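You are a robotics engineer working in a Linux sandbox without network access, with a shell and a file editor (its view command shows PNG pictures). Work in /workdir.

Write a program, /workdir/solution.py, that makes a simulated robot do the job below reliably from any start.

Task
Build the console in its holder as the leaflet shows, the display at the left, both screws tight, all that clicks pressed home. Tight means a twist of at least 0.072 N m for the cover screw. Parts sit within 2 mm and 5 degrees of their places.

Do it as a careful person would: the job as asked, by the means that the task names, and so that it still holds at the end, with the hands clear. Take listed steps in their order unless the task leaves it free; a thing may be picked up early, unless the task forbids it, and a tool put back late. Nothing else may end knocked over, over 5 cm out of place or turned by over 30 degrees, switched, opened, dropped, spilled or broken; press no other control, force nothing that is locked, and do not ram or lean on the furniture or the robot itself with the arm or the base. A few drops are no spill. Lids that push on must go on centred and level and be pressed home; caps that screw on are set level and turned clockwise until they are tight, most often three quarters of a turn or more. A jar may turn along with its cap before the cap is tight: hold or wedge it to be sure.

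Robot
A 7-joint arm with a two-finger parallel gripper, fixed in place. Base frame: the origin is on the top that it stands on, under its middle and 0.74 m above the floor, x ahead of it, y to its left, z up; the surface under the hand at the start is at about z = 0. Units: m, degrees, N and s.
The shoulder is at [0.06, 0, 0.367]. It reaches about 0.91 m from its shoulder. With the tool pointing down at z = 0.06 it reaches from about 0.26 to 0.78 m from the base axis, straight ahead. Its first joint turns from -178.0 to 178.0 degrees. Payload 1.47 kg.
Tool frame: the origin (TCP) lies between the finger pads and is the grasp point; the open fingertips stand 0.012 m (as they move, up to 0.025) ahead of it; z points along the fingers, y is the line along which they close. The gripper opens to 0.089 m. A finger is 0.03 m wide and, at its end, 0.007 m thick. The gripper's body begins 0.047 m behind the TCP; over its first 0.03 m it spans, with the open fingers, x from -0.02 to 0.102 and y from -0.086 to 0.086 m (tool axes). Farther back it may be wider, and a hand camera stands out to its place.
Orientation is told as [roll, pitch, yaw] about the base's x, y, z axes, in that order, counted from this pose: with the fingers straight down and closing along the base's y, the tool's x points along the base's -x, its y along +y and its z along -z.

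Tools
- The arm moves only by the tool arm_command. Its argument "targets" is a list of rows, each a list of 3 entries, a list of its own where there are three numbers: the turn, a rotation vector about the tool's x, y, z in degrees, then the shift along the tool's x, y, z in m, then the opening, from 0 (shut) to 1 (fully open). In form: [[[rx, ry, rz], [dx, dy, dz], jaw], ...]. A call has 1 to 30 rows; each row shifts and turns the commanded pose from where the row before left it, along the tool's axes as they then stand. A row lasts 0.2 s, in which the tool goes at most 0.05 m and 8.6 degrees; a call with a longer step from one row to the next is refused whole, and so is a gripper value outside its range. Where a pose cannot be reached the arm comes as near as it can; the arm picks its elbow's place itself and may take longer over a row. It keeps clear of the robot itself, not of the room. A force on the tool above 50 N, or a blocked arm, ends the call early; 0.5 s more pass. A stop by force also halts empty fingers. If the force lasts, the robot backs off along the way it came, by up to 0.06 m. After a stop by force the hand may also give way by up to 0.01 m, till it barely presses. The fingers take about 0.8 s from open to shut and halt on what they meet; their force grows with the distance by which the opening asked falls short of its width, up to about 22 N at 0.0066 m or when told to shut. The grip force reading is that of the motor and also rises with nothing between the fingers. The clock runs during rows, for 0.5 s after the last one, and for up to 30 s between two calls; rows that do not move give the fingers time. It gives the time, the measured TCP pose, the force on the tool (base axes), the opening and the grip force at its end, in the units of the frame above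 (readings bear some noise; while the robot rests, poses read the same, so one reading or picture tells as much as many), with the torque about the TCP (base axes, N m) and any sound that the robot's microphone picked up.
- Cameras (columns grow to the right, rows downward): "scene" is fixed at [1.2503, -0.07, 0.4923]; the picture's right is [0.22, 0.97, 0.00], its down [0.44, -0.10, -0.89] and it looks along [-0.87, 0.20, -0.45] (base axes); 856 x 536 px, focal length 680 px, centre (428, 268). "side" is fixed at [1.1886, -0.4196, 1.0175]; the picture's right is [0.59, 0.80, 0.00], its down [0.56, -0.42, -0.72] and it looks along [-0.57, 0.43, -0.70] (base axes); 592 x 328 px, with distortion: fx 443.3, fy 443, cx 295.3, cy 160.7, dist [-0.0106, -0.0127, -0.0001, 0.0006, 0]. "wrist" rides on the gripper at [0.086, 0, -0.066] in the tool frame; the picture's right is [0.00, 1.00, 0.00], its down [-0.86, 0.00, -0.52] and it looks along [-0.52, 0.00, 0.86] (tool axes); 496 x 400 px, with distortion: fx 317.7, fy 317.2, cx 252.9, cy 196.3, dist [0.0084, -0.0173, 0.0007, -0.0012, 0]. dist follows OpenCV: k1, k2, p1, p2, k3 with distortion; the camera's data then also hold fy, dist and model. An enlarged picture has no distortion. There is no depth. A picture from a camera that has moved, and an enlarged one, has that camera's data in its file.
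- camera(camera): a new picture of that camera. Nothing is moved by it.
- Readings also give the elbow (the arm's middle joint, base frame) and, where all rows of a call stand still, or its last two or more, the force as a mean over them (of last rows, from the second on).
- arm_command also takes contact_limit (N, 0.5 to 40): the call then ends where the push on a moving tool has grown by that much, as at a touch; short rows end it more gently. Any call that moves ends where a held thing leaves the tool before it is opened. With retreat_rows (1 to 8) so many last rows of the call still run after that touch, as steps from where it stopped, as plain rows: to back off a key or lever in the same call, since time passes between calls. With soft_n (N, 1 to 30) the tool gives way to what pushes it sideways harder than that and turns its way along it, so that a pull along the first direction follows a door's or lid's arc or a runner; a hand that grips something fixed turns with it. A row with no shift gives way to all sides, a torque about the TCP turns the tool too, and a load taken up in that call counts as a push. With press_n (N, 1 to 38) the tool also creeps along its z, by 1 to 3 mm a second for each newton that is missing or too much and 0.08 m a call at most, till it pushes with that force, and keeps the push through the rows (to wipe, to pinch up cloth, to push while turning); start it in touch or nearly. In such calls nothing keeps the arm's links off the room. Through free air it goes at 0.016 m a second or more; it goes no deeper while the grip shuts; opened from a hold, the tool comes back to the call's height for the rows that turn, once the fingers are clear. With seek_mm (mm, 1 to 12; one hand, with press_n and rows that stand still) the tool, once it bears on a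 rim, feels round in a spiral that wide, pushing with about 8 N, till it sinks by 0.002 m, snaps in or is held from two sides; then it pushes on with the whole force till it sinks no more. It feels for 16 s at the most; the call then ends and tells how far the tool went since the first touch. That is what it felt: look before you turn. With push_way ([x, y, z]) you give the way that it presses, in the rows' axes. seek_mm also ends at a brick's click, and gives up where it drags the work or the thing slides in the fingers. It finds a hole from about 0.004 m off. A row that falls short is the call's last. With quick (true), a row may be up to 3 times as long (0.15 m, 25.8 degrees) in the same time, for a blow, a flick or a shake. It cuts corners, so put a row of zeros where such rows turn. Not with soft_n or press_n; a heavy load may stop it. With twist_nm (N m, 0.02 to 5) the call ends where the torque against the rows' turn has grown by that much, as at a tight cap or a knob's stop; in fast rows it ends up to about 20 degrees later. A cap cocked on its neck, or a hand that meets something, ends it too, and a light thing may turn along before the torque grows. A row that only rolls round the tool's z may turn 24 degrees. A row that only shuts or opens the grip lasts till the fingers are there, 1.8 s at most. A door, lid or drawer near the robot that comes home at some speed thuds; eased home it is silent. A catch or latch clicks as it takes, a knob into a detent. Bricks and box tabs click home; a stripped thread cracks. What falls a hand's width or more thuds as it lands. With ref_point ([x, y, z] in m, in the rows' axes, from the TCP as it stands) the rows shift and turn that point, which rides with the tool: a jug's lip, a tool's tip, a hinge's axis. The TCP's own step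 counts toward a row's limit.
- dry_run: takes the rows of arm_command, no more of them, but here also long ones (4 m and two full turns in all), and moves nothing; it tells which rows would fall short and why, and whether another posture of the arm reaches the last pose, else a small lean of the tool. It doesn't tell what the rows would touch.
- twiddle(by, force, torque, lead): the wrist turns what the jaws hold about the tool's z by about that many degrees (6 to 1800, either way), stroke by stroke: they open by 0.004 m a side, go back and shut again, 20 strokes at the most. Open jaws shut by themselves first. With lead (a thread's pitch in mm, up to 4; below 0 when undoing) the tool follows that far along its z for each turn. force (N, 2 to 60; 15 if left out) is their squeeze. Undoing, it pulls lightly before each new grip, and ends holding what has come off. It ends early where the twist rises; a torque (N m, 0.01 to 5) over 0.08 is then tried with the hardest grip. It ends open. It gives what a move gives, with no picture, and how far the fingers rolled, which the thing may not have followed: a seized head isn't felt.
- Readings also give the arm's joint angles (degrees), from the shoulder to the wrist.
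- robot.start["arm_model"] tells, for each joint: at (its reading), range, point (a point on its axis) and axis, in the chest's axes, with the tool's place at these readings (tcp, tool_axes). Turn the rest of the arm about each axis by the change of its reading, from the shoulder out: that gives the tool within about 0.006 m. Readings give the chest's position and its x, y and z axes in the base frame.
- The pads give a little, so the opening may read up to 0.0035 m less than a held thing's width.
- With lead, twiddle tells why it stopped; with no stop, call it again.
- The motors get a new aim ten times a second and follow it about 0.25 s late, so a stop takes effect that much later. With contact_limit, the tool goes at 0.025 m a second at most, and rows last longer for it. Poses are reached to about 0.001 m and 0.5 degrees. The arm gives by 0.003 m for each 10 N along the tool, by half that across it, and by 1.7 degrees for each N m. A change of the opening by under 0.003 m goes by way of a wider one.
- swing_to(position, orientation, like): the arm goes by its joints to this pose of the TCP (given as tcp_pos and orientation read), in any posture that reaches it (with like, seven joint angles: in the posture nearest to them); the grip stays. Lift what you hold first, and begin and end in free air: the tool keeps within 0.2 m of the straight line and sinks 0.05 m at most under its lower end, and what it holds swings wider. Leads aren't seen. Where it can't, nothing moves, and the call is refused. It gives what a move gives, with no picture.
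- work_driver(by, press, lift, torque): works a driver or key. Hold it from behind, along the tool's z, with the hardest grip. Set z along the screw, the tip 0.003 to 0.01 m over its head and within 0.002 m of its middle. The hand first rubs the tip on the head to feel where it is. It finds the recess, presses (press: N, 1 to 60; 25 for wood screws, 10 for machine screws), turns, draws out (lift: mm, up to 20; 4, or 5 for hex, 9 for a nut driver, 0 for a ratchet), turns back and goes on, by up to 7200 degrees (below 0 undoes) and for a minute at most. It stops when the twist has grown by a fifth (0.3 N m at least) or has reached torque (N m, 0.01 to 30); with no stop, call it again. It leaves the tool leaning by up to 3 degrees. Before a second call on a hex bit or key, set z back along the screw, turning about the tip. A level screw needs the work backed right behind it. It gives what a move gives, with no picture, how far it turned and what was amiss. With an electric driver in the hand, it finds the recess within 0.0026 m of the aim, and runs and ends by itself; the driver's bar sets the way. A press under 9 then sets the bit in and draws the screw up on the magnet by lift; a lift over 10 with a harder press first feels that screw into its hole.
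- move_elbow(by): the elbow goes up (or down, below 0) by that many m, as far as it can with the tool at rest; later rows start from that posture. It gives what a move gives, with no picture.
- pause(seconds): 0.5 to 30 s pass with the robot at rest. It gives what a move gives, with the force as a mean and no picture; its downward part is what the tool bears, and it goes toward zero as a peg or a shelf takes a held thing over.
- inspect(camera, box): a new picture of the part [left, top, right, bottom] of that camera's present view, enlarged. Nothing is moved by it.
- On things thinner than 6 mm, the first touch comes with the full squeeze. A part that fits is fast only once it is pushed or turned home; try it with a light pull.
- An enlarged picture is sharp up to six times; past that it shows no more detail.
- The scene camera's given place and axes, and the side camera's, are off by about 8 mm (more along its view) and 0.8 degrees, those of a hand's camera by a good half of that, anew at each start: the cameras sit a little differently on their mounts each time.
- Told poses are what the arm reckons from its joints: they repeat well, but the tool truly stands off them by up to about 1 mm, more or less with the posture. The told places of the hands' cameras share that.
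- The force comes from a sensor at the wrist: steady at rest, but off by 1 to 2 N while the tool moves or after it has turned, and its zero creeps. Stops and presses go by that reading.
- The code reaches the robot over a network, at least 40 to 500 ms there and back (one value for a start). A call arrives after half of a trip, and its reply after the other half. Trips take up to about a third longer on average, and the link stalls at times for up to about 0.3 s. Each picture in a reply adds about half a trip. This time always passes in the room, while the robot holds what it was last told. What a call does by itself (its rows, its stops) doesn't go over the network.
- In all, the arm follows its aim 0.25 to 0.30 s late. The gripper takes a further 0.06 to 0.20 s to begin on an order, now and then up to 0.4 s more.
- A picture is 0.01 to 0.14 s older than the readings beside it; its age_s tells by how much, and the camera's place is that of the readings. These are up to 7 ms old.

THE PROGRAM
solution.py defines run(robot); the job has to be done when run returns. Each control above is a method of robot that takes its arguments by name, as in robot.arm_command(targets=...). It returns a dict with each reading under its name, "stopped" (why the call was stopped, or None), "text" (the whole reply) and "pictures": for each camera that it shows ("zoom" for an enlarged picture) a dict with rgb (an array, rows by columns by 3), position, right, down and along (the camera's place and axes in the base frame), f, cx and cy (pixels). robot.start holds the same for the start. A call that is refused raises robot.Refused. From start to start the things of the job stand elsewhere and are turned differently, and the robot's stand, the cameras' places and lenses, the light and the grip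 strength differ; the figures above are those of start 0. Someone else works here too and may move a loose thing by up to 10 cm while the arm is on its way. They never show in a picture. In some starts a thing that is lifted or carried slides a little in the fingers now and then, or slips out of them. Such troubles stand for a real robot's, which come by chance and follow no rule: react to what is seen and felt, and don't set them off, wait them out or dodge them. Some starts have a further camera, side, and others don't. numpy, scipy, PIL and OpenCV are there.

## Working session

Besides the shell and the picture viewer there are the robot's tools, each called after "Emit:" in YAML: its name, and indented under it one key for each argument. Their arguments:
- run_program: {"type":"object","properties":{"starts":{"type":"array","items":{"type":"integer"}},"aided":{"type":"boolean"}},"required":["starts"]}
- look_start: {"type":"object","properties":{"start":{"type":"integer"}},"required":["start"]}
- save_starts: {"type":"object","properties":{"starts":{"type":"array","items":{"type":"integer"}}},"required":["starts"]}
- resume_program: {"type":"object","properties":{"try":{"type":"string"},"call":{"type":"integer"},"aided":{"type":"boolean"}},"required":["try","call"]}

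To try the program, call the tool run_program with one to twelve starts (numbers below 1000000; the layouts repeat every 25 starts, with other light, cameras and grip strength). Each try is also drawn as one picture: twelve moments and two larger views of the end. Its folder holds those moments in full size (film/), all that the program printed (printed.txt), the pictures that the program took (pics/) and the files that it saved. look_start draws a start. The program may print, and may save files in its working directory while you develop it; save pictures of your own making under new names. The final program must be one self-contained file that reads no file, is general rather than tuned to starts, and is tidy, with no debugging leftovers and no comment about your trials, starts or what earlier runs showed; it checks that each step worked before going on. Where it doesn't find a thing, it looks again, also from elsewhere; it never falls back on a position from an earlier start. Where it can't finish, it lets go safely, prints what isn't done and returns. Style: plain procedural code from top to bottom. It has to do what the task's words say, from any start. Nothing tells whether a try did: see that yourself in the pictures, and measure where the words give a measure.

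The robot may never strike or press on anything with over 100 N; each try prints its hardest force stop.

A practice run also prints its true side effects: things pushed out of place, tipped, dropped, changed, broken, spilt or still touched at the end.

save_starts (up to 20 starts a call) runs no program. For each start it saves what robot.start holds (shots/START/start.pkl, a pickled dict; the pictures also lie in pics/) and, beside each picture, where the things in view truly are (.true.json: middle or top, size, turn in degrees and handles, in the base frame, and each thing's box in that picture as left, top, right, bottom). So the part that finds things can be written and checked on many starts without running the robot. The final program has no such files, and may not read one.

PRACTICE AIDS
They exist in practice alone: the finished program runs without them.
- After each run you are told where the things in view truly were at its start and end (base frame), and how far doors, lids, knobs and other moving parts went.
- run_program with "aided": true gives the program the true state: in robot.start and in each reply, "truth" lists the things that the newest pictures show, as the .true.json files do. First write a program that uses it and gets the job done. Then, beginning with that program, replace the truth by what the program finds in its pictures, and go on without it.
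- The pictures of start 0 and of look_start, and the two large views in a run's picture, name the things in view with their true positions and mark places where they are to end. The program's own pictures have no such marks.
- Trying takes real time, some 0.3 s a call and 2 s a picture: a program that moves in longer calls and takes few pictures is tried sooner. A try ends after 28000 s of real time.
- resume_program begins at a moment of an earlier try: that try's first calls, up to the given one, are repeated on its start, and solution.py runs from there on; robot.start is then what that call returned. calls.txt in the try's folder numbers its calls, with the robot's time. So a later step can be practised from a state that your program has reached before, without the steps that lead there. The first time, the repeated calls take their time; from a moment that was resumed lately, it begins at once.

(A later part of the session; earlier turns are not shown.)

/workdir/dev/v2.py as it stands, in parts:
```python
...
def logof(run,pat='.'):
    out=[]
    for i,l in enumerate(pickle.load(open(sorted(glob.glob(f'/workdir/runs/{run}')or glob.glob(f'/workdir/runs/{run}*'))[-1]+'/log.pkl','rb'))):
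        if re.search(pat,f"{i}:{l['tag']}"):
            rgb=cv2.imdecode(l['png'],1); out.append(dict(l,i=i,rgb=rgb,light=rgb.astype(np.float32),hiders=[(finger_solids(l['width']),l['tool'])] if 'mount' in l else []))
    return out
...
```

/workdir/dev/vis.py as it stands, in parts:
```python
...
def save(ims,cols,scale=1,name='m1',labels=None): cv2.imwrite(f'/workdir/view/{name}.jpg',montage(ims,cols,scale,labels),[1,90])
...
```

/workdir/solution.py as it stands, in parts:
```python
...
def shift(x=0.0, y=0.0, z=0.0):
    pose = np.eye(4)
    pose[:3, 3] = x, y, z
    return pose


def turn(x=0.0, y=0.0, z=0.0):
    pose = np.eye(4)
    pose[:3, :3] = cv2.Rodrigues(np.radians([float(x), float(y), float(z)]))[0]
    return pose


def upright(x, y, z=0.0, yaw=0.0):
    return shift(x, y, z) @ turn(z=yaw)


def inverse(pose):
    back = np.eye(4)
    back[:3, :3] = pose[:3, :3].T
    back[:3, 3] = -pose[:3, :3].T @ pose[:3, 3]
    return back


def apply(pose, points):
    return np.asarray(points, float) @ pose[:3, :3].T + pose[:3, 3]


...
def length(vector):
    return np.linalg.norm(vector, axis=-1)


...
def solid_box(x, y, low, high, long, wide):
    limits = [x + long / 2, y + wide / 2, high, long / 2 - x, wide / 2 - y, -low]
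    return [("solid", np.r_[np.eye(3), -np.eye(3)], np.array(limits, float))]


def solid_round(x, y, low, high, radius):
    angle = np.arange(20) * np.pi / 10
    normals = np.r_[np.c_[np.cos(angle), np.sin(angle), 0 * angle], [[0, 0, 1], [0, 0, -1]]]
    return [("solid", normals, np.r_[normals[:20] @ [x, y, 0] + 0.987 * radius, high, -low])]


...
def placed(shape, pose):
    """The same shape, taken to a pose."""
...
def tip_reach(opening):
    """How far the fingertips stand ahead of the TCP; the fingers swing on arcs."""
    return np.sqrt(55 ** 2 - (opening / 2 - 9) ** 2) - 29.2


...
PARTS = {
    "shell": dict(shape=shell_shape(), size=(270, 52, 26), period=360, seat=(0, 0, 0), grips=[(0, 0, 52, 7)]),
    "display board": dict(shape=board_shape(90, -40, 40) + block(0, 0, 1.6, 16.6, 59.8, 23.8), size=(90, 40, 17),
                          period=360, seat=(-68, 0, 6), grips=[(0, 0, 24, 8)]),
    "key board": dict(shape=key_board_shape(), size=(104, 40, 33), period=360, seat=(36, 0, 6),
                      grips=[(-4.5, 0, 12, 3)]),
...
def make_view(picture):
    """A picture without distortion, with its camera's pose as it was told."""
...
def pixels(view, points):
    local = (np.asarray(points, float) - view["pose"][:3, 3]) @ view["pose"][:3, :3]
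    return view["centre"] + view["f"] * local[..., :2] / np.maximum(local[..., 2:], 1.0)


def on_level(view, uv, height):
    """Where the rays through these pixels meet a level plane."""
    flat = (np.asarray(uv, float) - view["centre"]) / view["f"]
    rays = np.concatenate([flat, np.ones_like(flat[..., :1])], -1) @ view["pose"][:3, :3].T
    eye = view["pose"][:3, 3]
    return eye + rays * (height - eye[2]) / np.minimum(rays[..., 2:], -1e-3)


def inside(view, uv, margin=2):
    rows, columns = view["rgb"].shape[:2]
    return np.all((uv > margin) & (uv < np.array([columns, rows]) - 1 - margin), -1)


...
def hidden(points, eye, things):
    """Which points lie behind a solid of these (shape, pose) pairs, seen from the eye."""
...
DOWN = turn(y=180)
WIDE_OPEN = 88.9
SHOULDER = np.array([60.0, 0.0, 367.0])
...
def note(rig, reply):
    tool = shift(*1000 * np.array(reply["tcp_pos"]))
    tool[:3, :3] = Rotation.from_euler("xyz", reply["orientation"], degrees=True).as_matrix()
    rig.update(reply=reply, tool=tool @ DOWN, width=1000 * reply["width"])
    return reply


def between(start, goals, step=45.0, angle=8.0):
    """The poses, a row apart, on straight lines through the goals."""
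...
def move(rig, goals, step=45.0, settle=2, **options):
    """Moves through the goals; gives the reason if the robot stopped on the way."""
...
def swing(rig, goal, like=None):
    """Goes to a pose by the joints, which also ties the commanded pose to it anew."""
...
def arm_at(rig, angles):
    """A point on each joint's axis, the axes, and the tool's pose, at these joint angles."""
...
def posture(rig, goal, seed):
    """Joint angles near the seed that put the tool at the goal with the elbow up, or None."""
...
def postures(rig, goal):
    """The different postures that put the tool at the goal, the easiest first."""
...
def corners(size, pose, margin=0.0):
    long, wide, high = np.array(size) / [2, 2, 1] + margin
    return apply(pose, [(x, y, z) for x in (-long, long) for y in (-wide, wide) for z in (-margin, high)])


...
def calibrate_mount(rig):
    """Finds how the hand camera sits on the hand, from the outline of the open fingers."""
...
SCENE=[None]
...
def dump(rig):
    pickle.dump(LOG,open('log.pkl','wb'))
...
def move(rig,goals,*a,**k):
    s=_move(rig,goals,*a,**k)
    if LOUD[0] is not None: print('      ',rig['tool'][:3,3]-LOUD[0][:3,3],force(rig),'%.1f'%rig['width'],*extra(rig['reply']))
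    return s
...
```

View /workdir/view/m1.jpg

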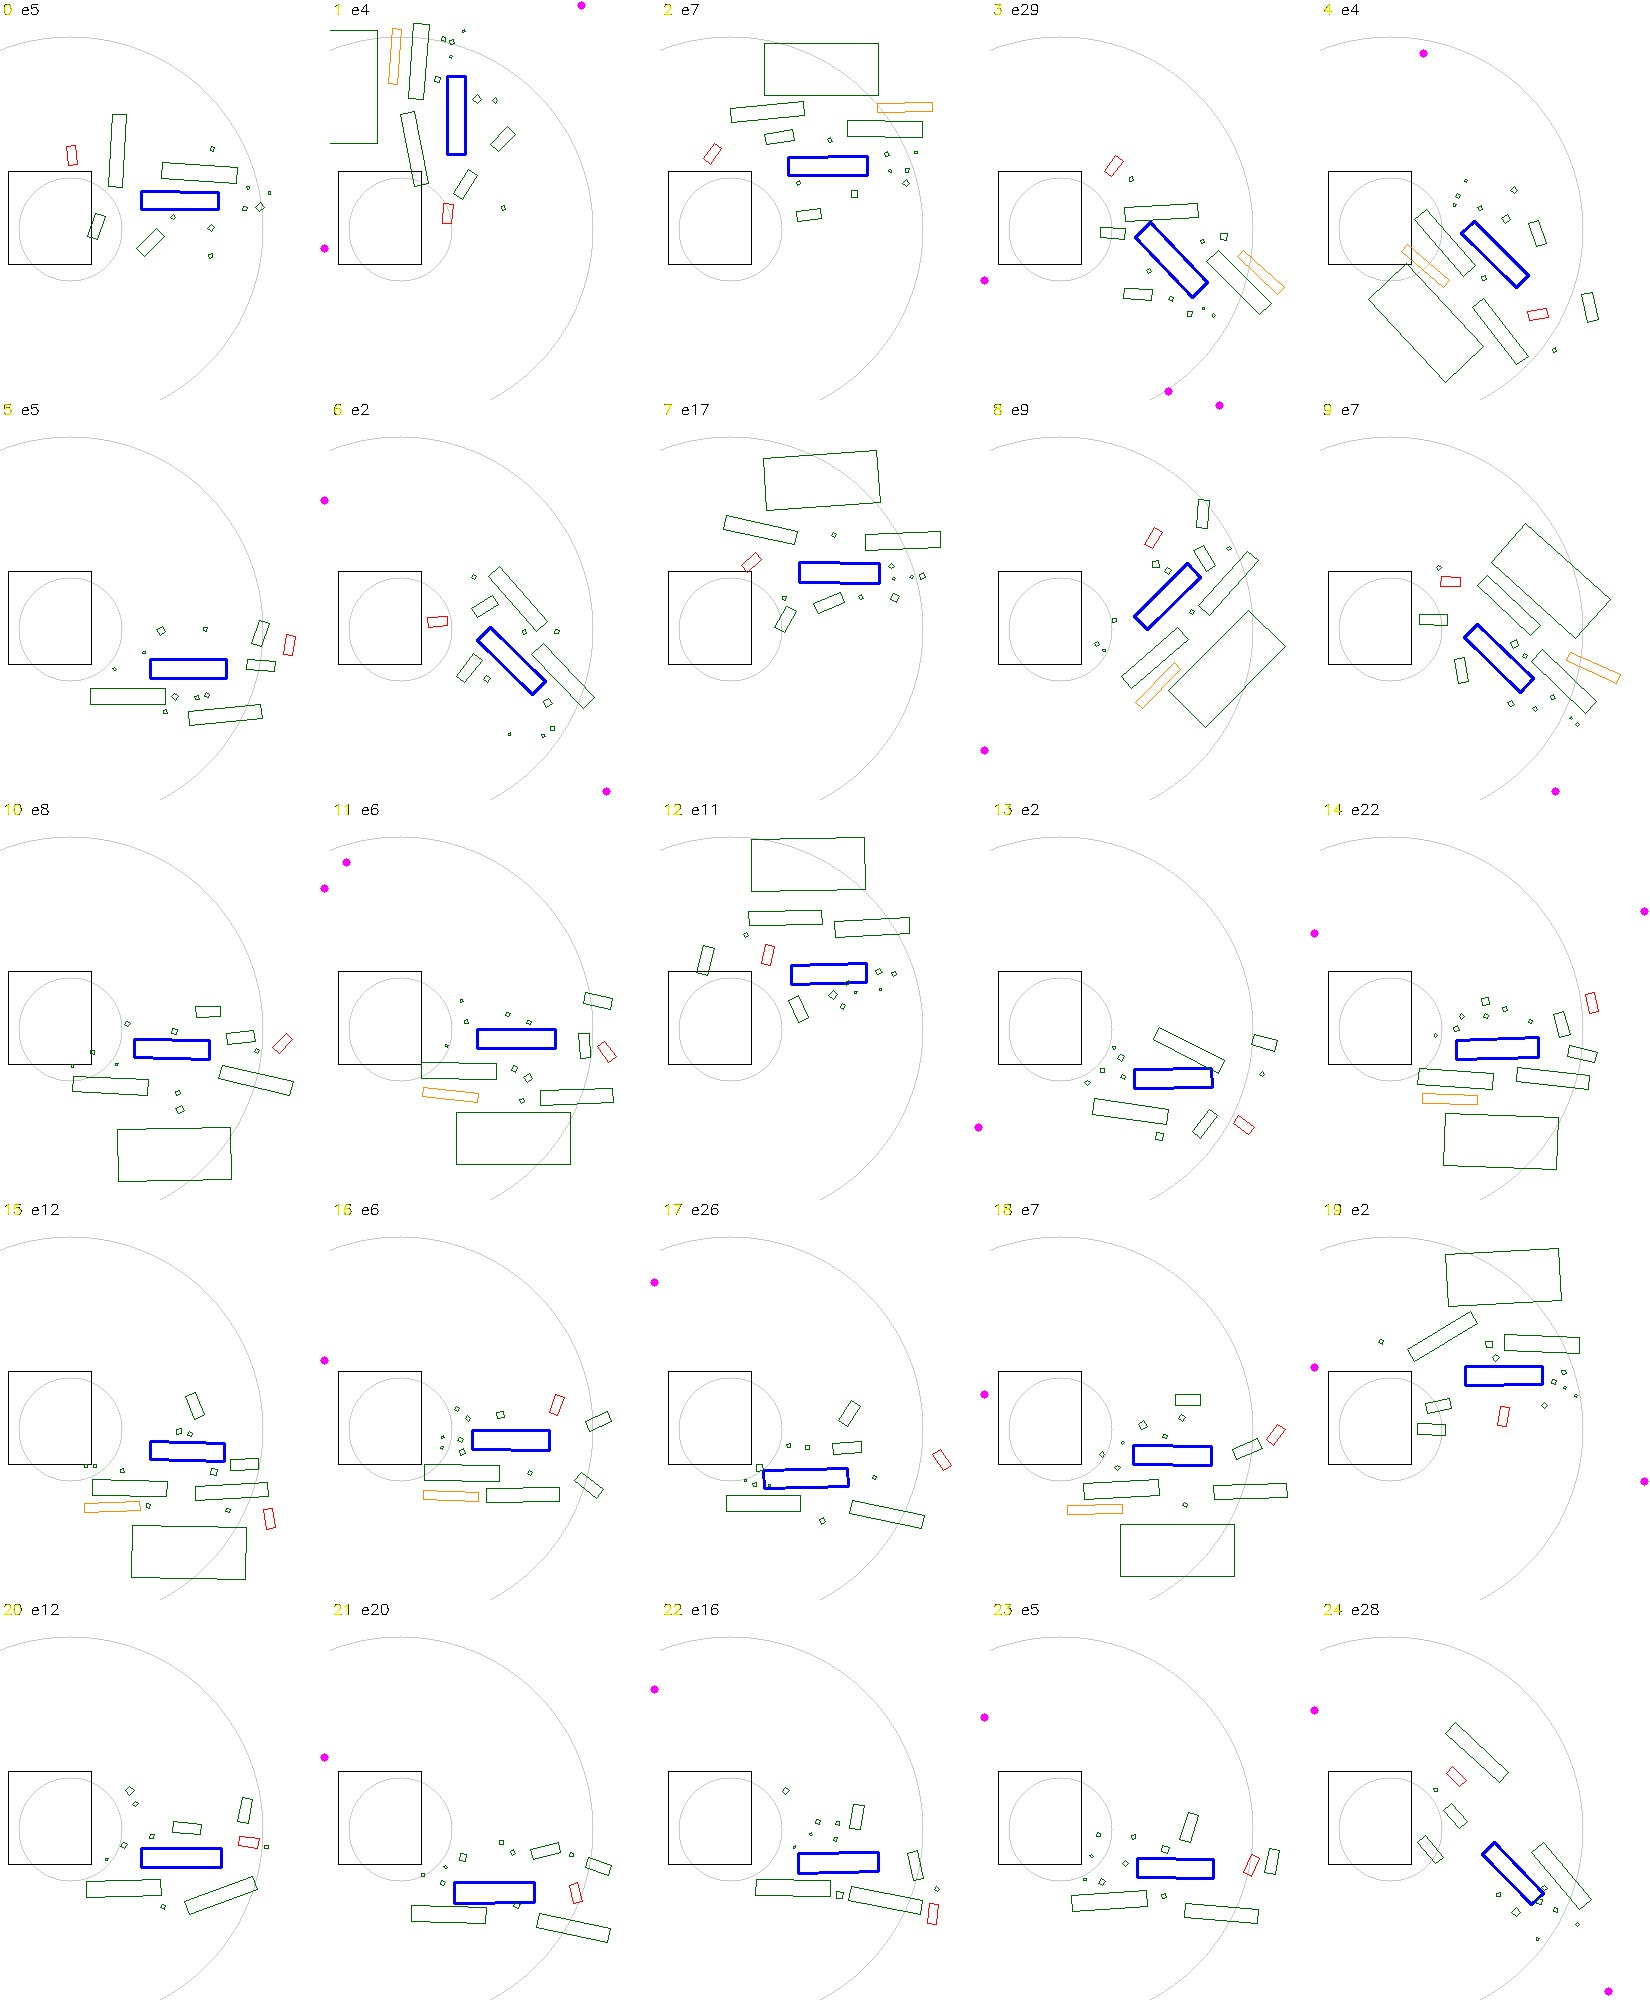

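```bash
cd /workdir; mkdir -p old; cp -r src old/src1; cp -r dev old/dev1
cat > src/f_route.py <<'E'
# ---------------------------------------------------------------- getting about

POLE = solid_round(-110, 160, 100, 1200, 45)
STAND = (solid_box(-16, 43, 68, 100, 308, 346) + solid_round(0, 0, 0, 68, 113) + solid_round(60, 0, 100, 112, 64)
         + solid_round(60, 0, 100, 300, 50) + solid_round(60, 0, 280, 460, 95) + POLE)
TABLE = [("solid", np.array([[0.0, 0.0, 1.0]]), np.zeros(1))]
CRUISING_HEIGHT = 70.0


def box_points(low, high, gap):
    """Points all over the faces of a box."""
    axes = [np.linspace(a, b, int(abs(b - a) / gap) + 2) for a, b in zip(low, high)]
    points = np.stack(np.meshgrid(*axes), -1).reshape(-1, 3)
    return points[np.any((points == low) | (points == high), 1)]


HAND_BODY = np.concatenate([box_points(*box) for box in (
    ((-22, -55, -90), (36, 55, -45), 12), ((76, -15, -106), (115, 15, -64), 10), ((-57, -20, -125), (-30, 20, -82), 11),
    ((-40, -53, -180), (75, 53, -110), 27), ((-45, -45, -300), (45, 45, -210), 31))])


def hand_points(opening):
    tip, half = tip_reach(opening), opening / 2
    finger = np.concatenate([box_points((-13, half, tip - 1), (13, half + 7, tip), 5),
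                             box_points((-16, half, tip - 40), (16, half + 7, tip - 3), 8),
                             box_points((-9, half + 12, tip - 30), (9, half + 13, tip - 10), 10),
                             box_points((-16, half + 13, -50), (20, half + 46, tip - 48), 13)])
    return np.concatenate([finger, finger * [1, -1, 1], HAND_BODY])


def moving_points(opening, name=None, held=None):
    """Points on the hand and on the part that it holds, in the tool's frame."""
    if name is None:
        return hand_points(opening)
    long, wide, high = PARTS[name]["size"]
    box = box_points((-long / 2, -wide / 2, 0), (long / 2, wide / 2, high), 12)
    return np.r_[hand_points(opening), apply(held, box)]


def bulk(size):
    return solid_round(0, 0, 0, size[2], size[0] / 2) if size[0] == size[1] else solid_box(0, 0, 0, size[2], *size[:2])


def obstacles(rig, *skipped):
    parts = [(bulk(PARTS[name]["size"]), pose) for name, pose in rig["poses"].items() if name not in skipped]
    return [(TABLE, np.eye(4)), (STAND, np.eye(4))] + list(rig["fixtures"].values()) + parts


def gaps_to(things, points, poses):
    """The least gap to each of the things, as the points are taken to each of the poses."""
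    points, least = np.concatenate([apply(pose, points) for pose in poses]).astype(np.float32).T, []
    for shape, pose in things:
        solids = [(normals.astype(np.float32), limits.astype(np.float32)) for _, normals, limits in placed(shape, pose)]
        least.append(min((normals @ points - limits[:, None]).max(0).min() for normals, limits in solids))
    return np.array(least)


def in_reach(pose, slack=0.0):
    """Whether the arm can put its wrist where this pose needs it, neither folded up nor stretched out."""
    shoulder = apply(inverse(pose), SHOULDER)
    return 150 + slack < np.hypot(length(shoulder[:2]) - 76, shoulder[2] + 247) < 642 - slack


def arm_is_clear(rig, angles):
    joints = arm_at(rig, angles)[0]
    links = np.concatenate([np.linspace(joints[a], joints[b], 8) for a, b in ((2, 3), (3, 4), (4, 6))])
    return gaps_to([(TABLE + POLE, np.eye(4)), *rig["fixtures"].values()], links, [np.eye(4)]).min() > 70


def clear_postures(rig, goal):
    return [angles for angles in postures(rig, goal) if arm_is_clear(rig, angles)] if in_reach(goal) else []


def way_up(pose, points, things, height=CRUISING_HEIGHT):
    """Poses from this one up to the cruising height, if need be drawing away from what overhangs it."""
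    rise = shift(z=max(0.0, height - apply(pose, points)[:, 2].min()))
    outward = pose[:2, 3] - SHOULDER[:2]
    outward = outward / length(outward) * (1 if length(outward) < 450 else -1)
    margins = np.minimum(5.0, gaps_to(things, points, [pose]) - 1)
    for distance in (0, 40, 80, 130, 180):
        away = shift(*distance * outward)
        for first in (0, 40, 5) if distance else (0,):
            lift = shift(z=min(first, rise[2, 3]))
            way = [pose] + [lift @ pose, lift @ away @ pose] * (first > 0) + [rise @ away @ pose]
            if in_reach(way[-1]) and gaps_to(things, points, way[-1:]).min() > 14:
                if np.all(gaps_to(things, points, between(pose, way[1:], 12.0)) > margins):
                    return way
    return None


def swing_is_clear(rig, first, last, points, things):
    steps = np.linspace(first, last, int(np.abs((last - first) / [2, 2, 3, 3, 5, 5, 8]).max()) + 2)
    poses = [arm_at(rig, angles)[2] for angles in steps]
    return gaps_to(things, points, poses).min() > 12 and all(arm_is_clear(rig, angles) for angles in steps[2::4])


def swings_to(rig, last, points, things):
    """Postures by way of which the arm gets to the last one clear of all things, or None."""
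    first = np.array(rig["reply"]["joint angles"], float)
    if swing_is_clear(rig, first, last, points, things):
        return [last]
    for rise, inward in ((50, 0), (60, 0.5), (120, 0), (120, 1), (220, 1), (300, 1)):
        stops = [first]
        for angles in (first, last):
            pose = arm_at(rig, angles)[2]
            arm = pose[:2, 3] - SHOULDER[:2]
            stops.append(posture(rig, shift(*inward * arm * (430 / length(arm) - 1), rise) @ pose, angles))
        stops = [angles for angles in stops if angles is not None] + [last]
        if all(swing_is_clear(rig, a, b, points, things) for a, b in zip(stops, stops[1:])):
            return stops[1:]
    return None


def rise(rig):
    """Takes the hand up to the cruising height."""
    way = way_up(rig["aim"], moving_points(rig["width"], rig["holding"], rig["held"]), obstacles(rig, rig["holding"]))
    way = way or [rig["aim"], shift(z=20) @ rig["aim"] @ shift(z=-50)]
    if length((way[-1] - way[0])[:3, 3]) > 8:
        move(rig, way[1:], step=30.0, settle=0)


def travel(rig, goal):
    """Takes the hand and what it holds to a pose: up, across by the joints, and down. Tells whether it got there."""
    points, things = moving_points(rig["width"], rig["holding"], rig["held"]), obstacles(rig, rig["holding"])
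    way = way_up(goal, points, things)
    for final in clear_postures(rig, goal) if way else ():
        rise(rig)
        above = posture(rig, way[-1], final)
        stops = None if above is None else swings_to(rig, above, points, things)
        if stops is None:
            continue
        try:
            for angles in stops:
                first = np.array(rig["reply"]["joint angles"])
                for part in np.linspace(first, angles, int(np.abs(angles - first)[:6].max() / 70) + 2)[1:]:
                    if swing(rig, way[-1] if np.allclose(part, above) else arm_at(rig, part)[2], part):
                        return False
        except rig["robot"].Refused:
            continue
        if not np.allclose(way[-1], goal) and move(rig, way[-2::-1], step=30.0):
            return False
        return length((rig["tool"] - goal)[:3, 3]) < 4
    return False


E
cat > dev/p3.py <<'E'
def vantage(bearing,distance,height,lean):
    return upright(*SHOULDER[:2],height,bearing)@shift(distance)@turn(z=180)@DOWN@turn(y=lean)@shift(-86,0,66)
def blue_frame(view):
    c=view['light']; m=((c[...,2]>1.4*c[...,0]+10)&(c[...,2]>1.2*c[...,1])).astype(np.uint8); n,lab=cv2.connectedComponents(cv2.dilate(m,np.ones((3,3))))
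    best=(1e9,None)
    for i in range(1,n):
        P=on_level(view,np.argwhere((lab==i)&(m>0))[:,::-1],11)[:,:2].astype(np.float32); (x,y),(a,b),an=cv2.minAreaRect(P); e=abs(max(a,b)-285)+abs(min(a,b)-68)
        if e<best[0]: best=e,upright(x,y,8,an+90*(b>a))
    return best
def tiles(rig,v):
    for x in(0,232):
        for y in(0,187): look(rig,on_level(v,[(x,y),(x+264,y+213)],0))
def job(rig):
    rig.update(poses={},fixtures={},holding=None,held=None)
    print(rig['tool'][:3,3],rig['reply']['joint angles'])
    e,H=blue_frame(make_view(SCENE[0])); b=np.degrees(np.arctan2(H[1,3],H[0,3]-60))
    if H[:2,1]@(H[:2,3])<0: H=H@turn(z=180)
    truth={}
    def upd(r):
        for t in r.get('truth') or []:
            k=t['name']
            if k=='cover screw' and k in truth and length(np.array(t['centre'])-truth[k]['centre'])>.005: k='screw 2'
            truth[k]=t
    upd(rig['robot'].start); done=set()
    for i,(db,r,z,lean) in enumerate([(0,490,600,31),(40,470,600,31),(40,430,330,5),(-35,430,330,5),(-35,470,600,31)]):
        t0=time.process_time(); t=rig['reply']['time']; ok=travel(rig,vantage(b+db,r,z,lean)); print(i,ok,'cpu %.2f sim %.1f'%(time.process_time()-t0,rig['reply']['time']-t),rig['reply']['joint angles'],(rig['tool']-rig['aim'])[:3,3])
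        move(rig,[rig['aim']],settle=0)
        if i==0:
            TAG[0]='calib'; print(len(calibrate_mount(rig)))
        TAG[0]=f'full{i}'; v=look(rig); upd(LAST[0]); TAG[0]=f'tile{i}'; tiles(rig,v)
        for k,t in list(truth.items()):
            P=upright(1000*t['centre'][0],1000*t['centre'][1],1000*t['foot_top_z'][0],t['yaw']); C=corners(1000*np.array(t['size']),P,12)
            if k not in done and t['size'][0]<.15 and inside(v,pixels(v,C)).all() and not hidden(C,v['pose'][:3,3],v['hiders']).any():
                TAG[0]=f'zoom{i} {k}'; look(rig,C)
                if 'window' not in k: done.add(k)
    pickle.dump(truth,open('truth.pkl','wb')); print(len(truth))
E
cat > dev/h0.py <<'E'

# ---- dev harness
import pickle, time, traceback
np.set_printoptions(precision=2,suppress=True,linewidth=170)
LOG=[]; TAG=['']; LAST=[None]; SCENE=[None]
_look=look
def look(rig,points=None):
    v=_look(rig,points)
    LOG.append(dict({k:v[k] for k in('f','centre','pose','tool','told')},png=cv2.imencode('.png',v['rgb'])[1],tag=TAG[0],width=rig['width'],mount=rig['mount'])); v['log']=LOG[-1]; v['log']['fits']=[]
    return v
class Spy:
    def __init__(s,r): s.r=r; s.start=r.start; s.Refused=r.Refused
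    def __getattr__(s,k):
        def f(**a):
            try: LAST[0]=r=getattr(s.r,k)(**a)
            except s.Refused as e: print('   REFUSED',k,str(e)[:200]); raise
            return r
        return f
def new_rig(robot):
    rig={'robot':Spy(robot),'opening':WIDE_OPEN}; note(rig,robot.start); rig['aim']=rig['tool']; rig['model']=robot.start['arm_model']
    pics=robot.start.get('pictures') or {}
    rig['wrist']=make_view(pics['wrist'] if 'wrist' in pics else robot.camera(camera='wrist')['pictures']['wrist']); rig['mount']=inverse(rig['tool'])@rig['wrist']['told']
    SCENE[0]=pics['scene'] if 'scene' in pics else robot.camera(camera='scene')['pictures']['scene']
    return rig
def run(robot):
    rig=new_rig(robot)
    try: job(rig)
    except Exception: traceback.print_exc()
    pickle.dump(LOG,open('log.pkl','wb'))
E
cat src/[a-f]_*.py dev/h0.py dev/p3.py > solution.py
```

```text
(no output)
```

Emit:
run_program:
  starts: [0,1,2,4]
  aided: true

```text
start 0: the program ran to its end; ended at 22 s after 49 calls; force stops 0; side effects: none; picture: runs/025_start0/film.png
truly, at the start (base frame, m): console shell middle [0.235, 0.291, 0.013], turned -93.0 degrees; display board middle [0.158, 0.011, 0.008], turned 71.0 degrees; key board middle [0.357, -0.049, 0.017], turned 45.0 degrees; console cover middle [0.538, 0.21, 0.013], turned -4.0 degrees; green button middle [0.707, 0.077, 0.011], turned -99.0 degrees; yellow button middle [0.581, -0.098, 0.011], turned 97.0 degrees; red button middle [0.587, 0.298, 0.011], turned 78.0 degrees; cover screw middle [0.798, 0.135, 0.017], turned 0.0 degrees; cover screw middle [0.72, 0.155, 0.009], turned -165.0 degrees; beeper middle [0.442, 0.045, 0.008], turned -129.0 degrees; display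 window middle [0.066, 0.275, 0.005], turned -83.0 degrees; speed knob middle [0.763, 0.082, 0.008], turned 44.0 degrees; safety tag middle [0.583, 0.006, 0.012], turned 49.0 degrees
truly, at the end (base frame, m): console shell middle [0.235, 0.291, 0.013], turned -93.0 degrees; display board middle [0.158, 0.011, 0.008], turned 71.0 degrees; key board middle [0.357, -0.049, 0.017], turned 45.0 degrees; console cover middle [0.538, 0.21, 0.013], turned -4.0 degrees; green button middle [0.707, 0.077, 0.011], turned -99.0 degrees; yellow button middle [0.581, -0.098, 0.011], turned 97.0 degrees; red button middle [0.587, 0.298, 0.011], turned 78.0 degrees; cover screw middle [0.798, 0.135, 0.017], turned 0.0 degrees; cover screw middle [0.72, 0.155, 0.009], turned -165.0 degrees; beeper middle [0.442, 0.045, 0.008], turned -129.0 degrees; display window middle [0.066, 0.275, 0.005], turned -83.0 degrees; speed knob middle [0.763, 0.082, 0.008], turned 44.0 degrees; safety tag middle [0.583, 0.006, 0.012], turned 49.0 degrees
[ 436.4 -154.1  293.4] [-48.8, -10.8, 25.4, 133.2, 5.6, 56.7, 153.3]
0 True cpu 0.05 sim 3.9 [12.8, -28.3, 1.7, 127.5, 1.1, 49.8, -0.7] [-0.12  0.3  -0.03]
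2
1 True cpu 0.04 sim 4.9 [53.2, -32.4, 1.3, 130.6, 0.9, 50.7, -0.8] [-0.48  0.08 -0.83]
2 True cpu 0.02 sim 2.4 [51.6, -21.6, 3.2, 152.0, 1.7, 44.5, -1.3] [-0.31 -0.32 -0.06]
3 True cpu 0.04 sim 4.6 [-20.2, -21.2, -0.2, 151.7, 0.1, 44.6, 0.0] [ 0.34 -0.38 -0.56]
4 False cpu 0.04 sim 0.0 [-20.1, -21.2, -0.2, 151.7, 0.0, 44.6, -0.1] [ 0.34 -0.38 -0.56]
14

start 1: the program ran to its end; ended at 33 s after 50 calls; force stops 0; side effects: none; picture: runs/025_start1/film.png
truly, at the start (base frame, m): console shell middle [0.112, 0.298, 0.013], turned 101.0 degrees; display board middle [0.44, 0.335, 0.008], turned -134.0 degrees; key board middle [0.301, 0.166, 0.017], turned 58.0 degrees; console cover middle [0.128, 0.622, 0.013], turned 86.0 degrees; green button middle [0.412, 0.478, 0.011], turned 49.0 degrees; yellow button middle [0.252, 0.694, 0.011], turned -171.0 degrees; red button middle [0.221, 0.706, 0.011], turned -10.0 degrees; cover screw middle [0.295, 0.735, 0.009], turned -163.0 degrees; cover screw middle [0.247, 0.64, 0.009], turned -27.0 degrees; beeper middle [0.443, 0.08, 0.008], turned -166.0 degrees; display window middle [0.236, 0.058, 0.005], turned 85.0 degrees; speed knob middle [0.345, 0.483, 0.008], turned -134.0 degrees; safety tag middle [0.199, 0.556, 0.012], turned -104.0 degrees
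truly, at the end (base frame, m): console shell middle [0.112, 0.298, 0.013], turned 101.0 degrees; display board middle [0.44, 0.335, 0.008], turned -134.0 degrees; key board middle [0.301, 0.166, 0.017], turned 58.0 degrees; console cover middle [0.128, 0.622, 0.013], turned 86.0 degrees; green button middle [0.412, 0.478, 0.011], turned 49.0 degrees; yellow button middle [0.252, 0.694, 0.011], turned -171.0 degrees; red button middle [0.221, 0.706, 0.011], turned -10.0 degrees; cover screw middle [0.295, 0.735, 0.009], turned -163.0 degrees; cover screw middle [0.247, 0.64, 0.009], turned -27.0 degrees; beeper middle [0.443, 0.08, 0.008], turned -166.0 degrees; display window middle [0.236, 0.058, 0.005], turned 85.0 degrees; speed knob middle [0.345, 0.483, 0.008], turned -134.0 degrees; safety tag middle [0.199, 0.556, 0.012], turned -104.0 degrees
[280.3 314.4 338.8] [46.5, -17.1, 7.7, 132.3, 2.5, 64.5, -127.0]
0 True cpu 0.04 sim 3.4 [62.2, -28.4, 1.5, 127.6, 1.0, 49.6, -0.6] [-0.37  0.13  0.47]
2
1 True cpu 0.05 sim 8.3 [101.1, -32.5, 2.1, 130.6, 2.0, 50.7, -1.6] [ 0.28 -0.12  0.07]
2 True cpu 0.02 sim 3.0 [101.5, -21.6, 2.4, 152.0, 1.1, 44.5, -0.9] [ 0.55 -0.36 -0.16]
3 True cpu 0.03 sim 5.5 [29.4, -21.4, -0.3, 151.8, -0.3, 44.8, 0.5] [-0.86  0.54  0.04]
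4 True cpu 0.04 sim 4.3 [28.4, -32.1, 0.4, 130.2, 0.2, 51.1, -0.1] [ 0.12 -0.28 -0.93]
15

start 2: the program ran to its end; ended at 37 s after 50 calls; force stops 0; side effects: none; picture: runs/025_start2/film.png
truly, at the start (base frame, m): console shell middle [0.198, 0.435, 0.013], turned 5.0 degrees; display board middle [0.352, 0.054, 0.008], turned -173.0 degrees; key board middle [0.243, 0.342, 0.017], turned -170.0 degrees; console cover middle [0.633, 0.373, 0.013], turned -1.0 degrees; green button middle [0.429, 0.33, 0.011], turned -152.0 degrees; yellow button middle [0.639, 0.279, 0.011], turned 26.0 degrees; red button middle [0.716, 0.219, 0.011], turned -97.0 degrees; cover screw middle [0.748, 0.285, 0.017], turned 0.0 degrees; cover screw middle [0.653, 0.217, 0.009], turned -17.0 degrees; beeper middle [0.313, 0.171, 0.008], turned 121.0 degrees; display window middle [-0.006, 0.281, 0.005], turned 55.0 degrees; speed knob middle [0.521, 0.132, 0.008], turned -89.0 degrees; safety tag middle [0.712, 0.171, 0.012], turned -43.0 degrees; console leaflet middle [0.398, 0.592, 0.133], turned 0.0 degrees; cross screwdriver middle [0.708, 0.452, 0.015], turned -179.0 degrees
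truly, at the end (base frame, m): console shell middle [0.198, 0.435, 0.013], turned 5.0 degrees; display board middle [0.352, 0.054, 0.008], turned -173.0 degrees; key board middle [0.243, 0.342, 0.017], turned -170.0 degrees; console cover middle [0.633, 0.373, 0.013], turned -1.0 degrees; green button middle [0.429, 0.33, 0.011], turned -152.0 degrees; yellow button middle [0.639, 0.279, 0.011], turned 26.0 degrees; red button middle [0.716, 0.219, 0.011], turned -97.0 degrees; cover screw middle [0.748, 0.285, 0.017], turned 0.0 degrees; cover screw middle [0.653, 0.217, 0.009], turned -17.0 degrees; beeper middle [0.313, 0.171, 0.008], turned 121.0 degrees; display window middle [-0.006, 0.281, 0.005], turned 55.0 degrees; speed knob middle [0.521, 0.132, 0.008], turned -89.0 degrees; safety tag middle [0.712, 0.171, 0.012], turned -43.0 degrees
[436.9 306.9 315.5] [31.0, 3.8, 8.3, 114.4, -0.6, 61.8, -140.4]
0 True cpu 0.04 sim 3.7 [33.4, -28.2, -0.4, 127.4, -0.3, 49.8, 0.0] [ 0.4  -0.07  0.07]
2
1 True cpu 0.04 sim 10.0 [70.8, -32.2, 1.7, 130.3, 1.4, 51.0, -0.9] [-0.55  0.22 -0.43]
2 True cpu 0.02 sim 4.4 [70.8, -21.6, 2.0, 152.2, 1.0, 44.3, -1.0] [ 0.08 -0.65 -0.96]
3 True cpu 0.04 sim 6.5 [-2.0, -21.6, -0.2, 152.1, -0.2, 44.4, 0.2] [-0.64 -0.58 -0.26]
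4 True cpu 0.04 sim 4.4 [-1.9, -32.3, 0.0, 130.6, -0.3, 50.6, 0.3] [ 0.42  0.5  -1.63]
15

start 4: the program ran to its end; ended at 24 s after 47 calls; force stops 0; side effects: none; picture: runs/025_start4/film.png
truly, at the start (base frame, m): console shell middle [0.467, -0.379, 0.013], turned 128.0 degrees; display board middle [0.605, -0.015, 0.008], turned 110.0 degrees; key board middle [0.8, -0.288, 0.017], turned 102.0 degrees; console cover middle [0.263, -0.049, 0.013], turned 131.0 degrees; green button middle [0.394, 0.078, 0.011], turned -153.0 degrees; yellow button middle [0.407, -0.179, 0.011], turned 17.0 degrees; red button middle [0.312, 0.124, 0.011], turned 56.0 degrees; cover screw middle [0.299, 0.09, 0.009], turned 173.0 degrees; cover screw middle [0.341, 0.18, 0.009], turned 145.0 degrees; beeper middle [0.669, -0.447, 0.008], turned 24.0 degrees; display window middle [0.607, -0.316, 0.005], turned -171.0 degrees; speed knob middle [0.49, 0.038, 0.008], turned -144.0 degrees; safety tag middle [0.519, 0.145, 0.012], turned 132.0 degrees; console leaflet middle [0.192, -0.346, 0.133], turned 133.0 degrees; cross screwdriver middle [0.191, -0.135, 0.015], turned -40.0 degrees
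truly, at the end (base frame, m): console shell middle [0.467, -0.379, 0.013], turned 128.0 degrees; display board middle [0.605, -0.015, 0.008], turned 110.0 degrees; key board middle [0.8, -0.288, 0.017], turned 102.0 degrees; console cover middle [0.263, -0.049, 0.013], turned 131.0 degrees; green button middle [0.394, 0.078, 0.011], turned -153.0 degrees; yellow button middle [0.407, -0.179, 0.011], turned 17.0 degrees; red button middle [0.312, 0.124, 0.011], turned 56.0 degrees; cover screw middle [0.299, 0.09, 0.009], turned 173.0 degrees; cover screw middle [0.341, 0.18, 0.009], turned 145.0 degrees; beeper middle [0.669, -0.447, 0.008], turned 24.0 degrees; display window middle [0.607, -0.316, 0.005], turned -171.0 degrees; speed knob middle [0.49, 0.038, 0.008], turned -144.0 degrees; safety tag middle [0.519, 0.145, 0.012], turned 132.0 degrees; console leaflet middle [0.192, -0.346, 0.133], turned 133.0 degrees; cross screwdriver middle [0.191, -0.135, 0.015], turned -40.0 degrees
[ 234.  -325.   282.1] [-67.5, -16.4, 5.4, 141.6, 1.8, 54.8, 116.6]
0 True cpu 0.05 sim 3.2 [-13.7, -28.3, 0.3, 127.6, 0.0, 49.7, -0.3] [-0.08  0.52  0.27]
2
1 True cpu 0.04 sim 6.5 [26.8, -32.2, -0.3, 130.2, -0.2, 51.1, -0.2] [ 0.52 -0.66  0.27]
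2 True cpu 0.02 sim 2.6 [25.9, -21.3, 0.5, 151.9, 0.4, 44.5, -0.5] [-0.03 -0.15 -0.66]
3 True cpu 0.04 sim 4.4 [-47.0, -21.5, -1.6, 151.9, -0.7, 44.4, 0.5] [-0.29 -0.41  0.04]
4 False cpu 0.04 sim 0.0 [-47.0, -21.6, -1.5, 152.0, -0.9, 44.4, 0.7] [ 0.01  0.09 -0.16]
15
```

```bash
cd /workdir; ls -la --time-style=full-iso runs | tail -5
```

```text
drwxr-xr-x  4 agent agent 4096 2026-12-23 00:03:05.737306126 +0000 024_start12
drwxr-xr-x  4 agent agent 4096 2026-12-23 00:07:30.185315791 +0000 025_start0
drwxr-xr-x  4 agent agent 4096 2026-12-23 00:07:40.785316179 +0000 025_start1
drwxr-xr-x  4 agent agent 4096 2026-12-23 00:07:42.761316251 +0000 025_start2
drwxr-xr-x  4 agent agent 4096 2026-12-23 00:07:32.549315878 +0000 025_start4
```

```bash
cd /workdir; python - <<'E'
import sys; sys.argv=['x']
exec(open('dev/v2.py').read())
ims=[];L=[]
for s in (0,1,2,4):
    for v in logof(f'025_start{s}','full[0-3]'): ims.append(v['rgb'][:,:,::-1]); L.append(f"{s} {v['tag']}")
save(ims,4,1,labels=L)
ims=[];L=[]
for s in (0,1,2,4):
    for v in logof(f'025_start{s}','zoom'): ims.append(v['rgb'][:,:,::-1]); L.append(f"{s} {v['tag'][4:]}")
save(ims,8,.5,'m2',labels=L)
E
```

```text
(no output)
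```

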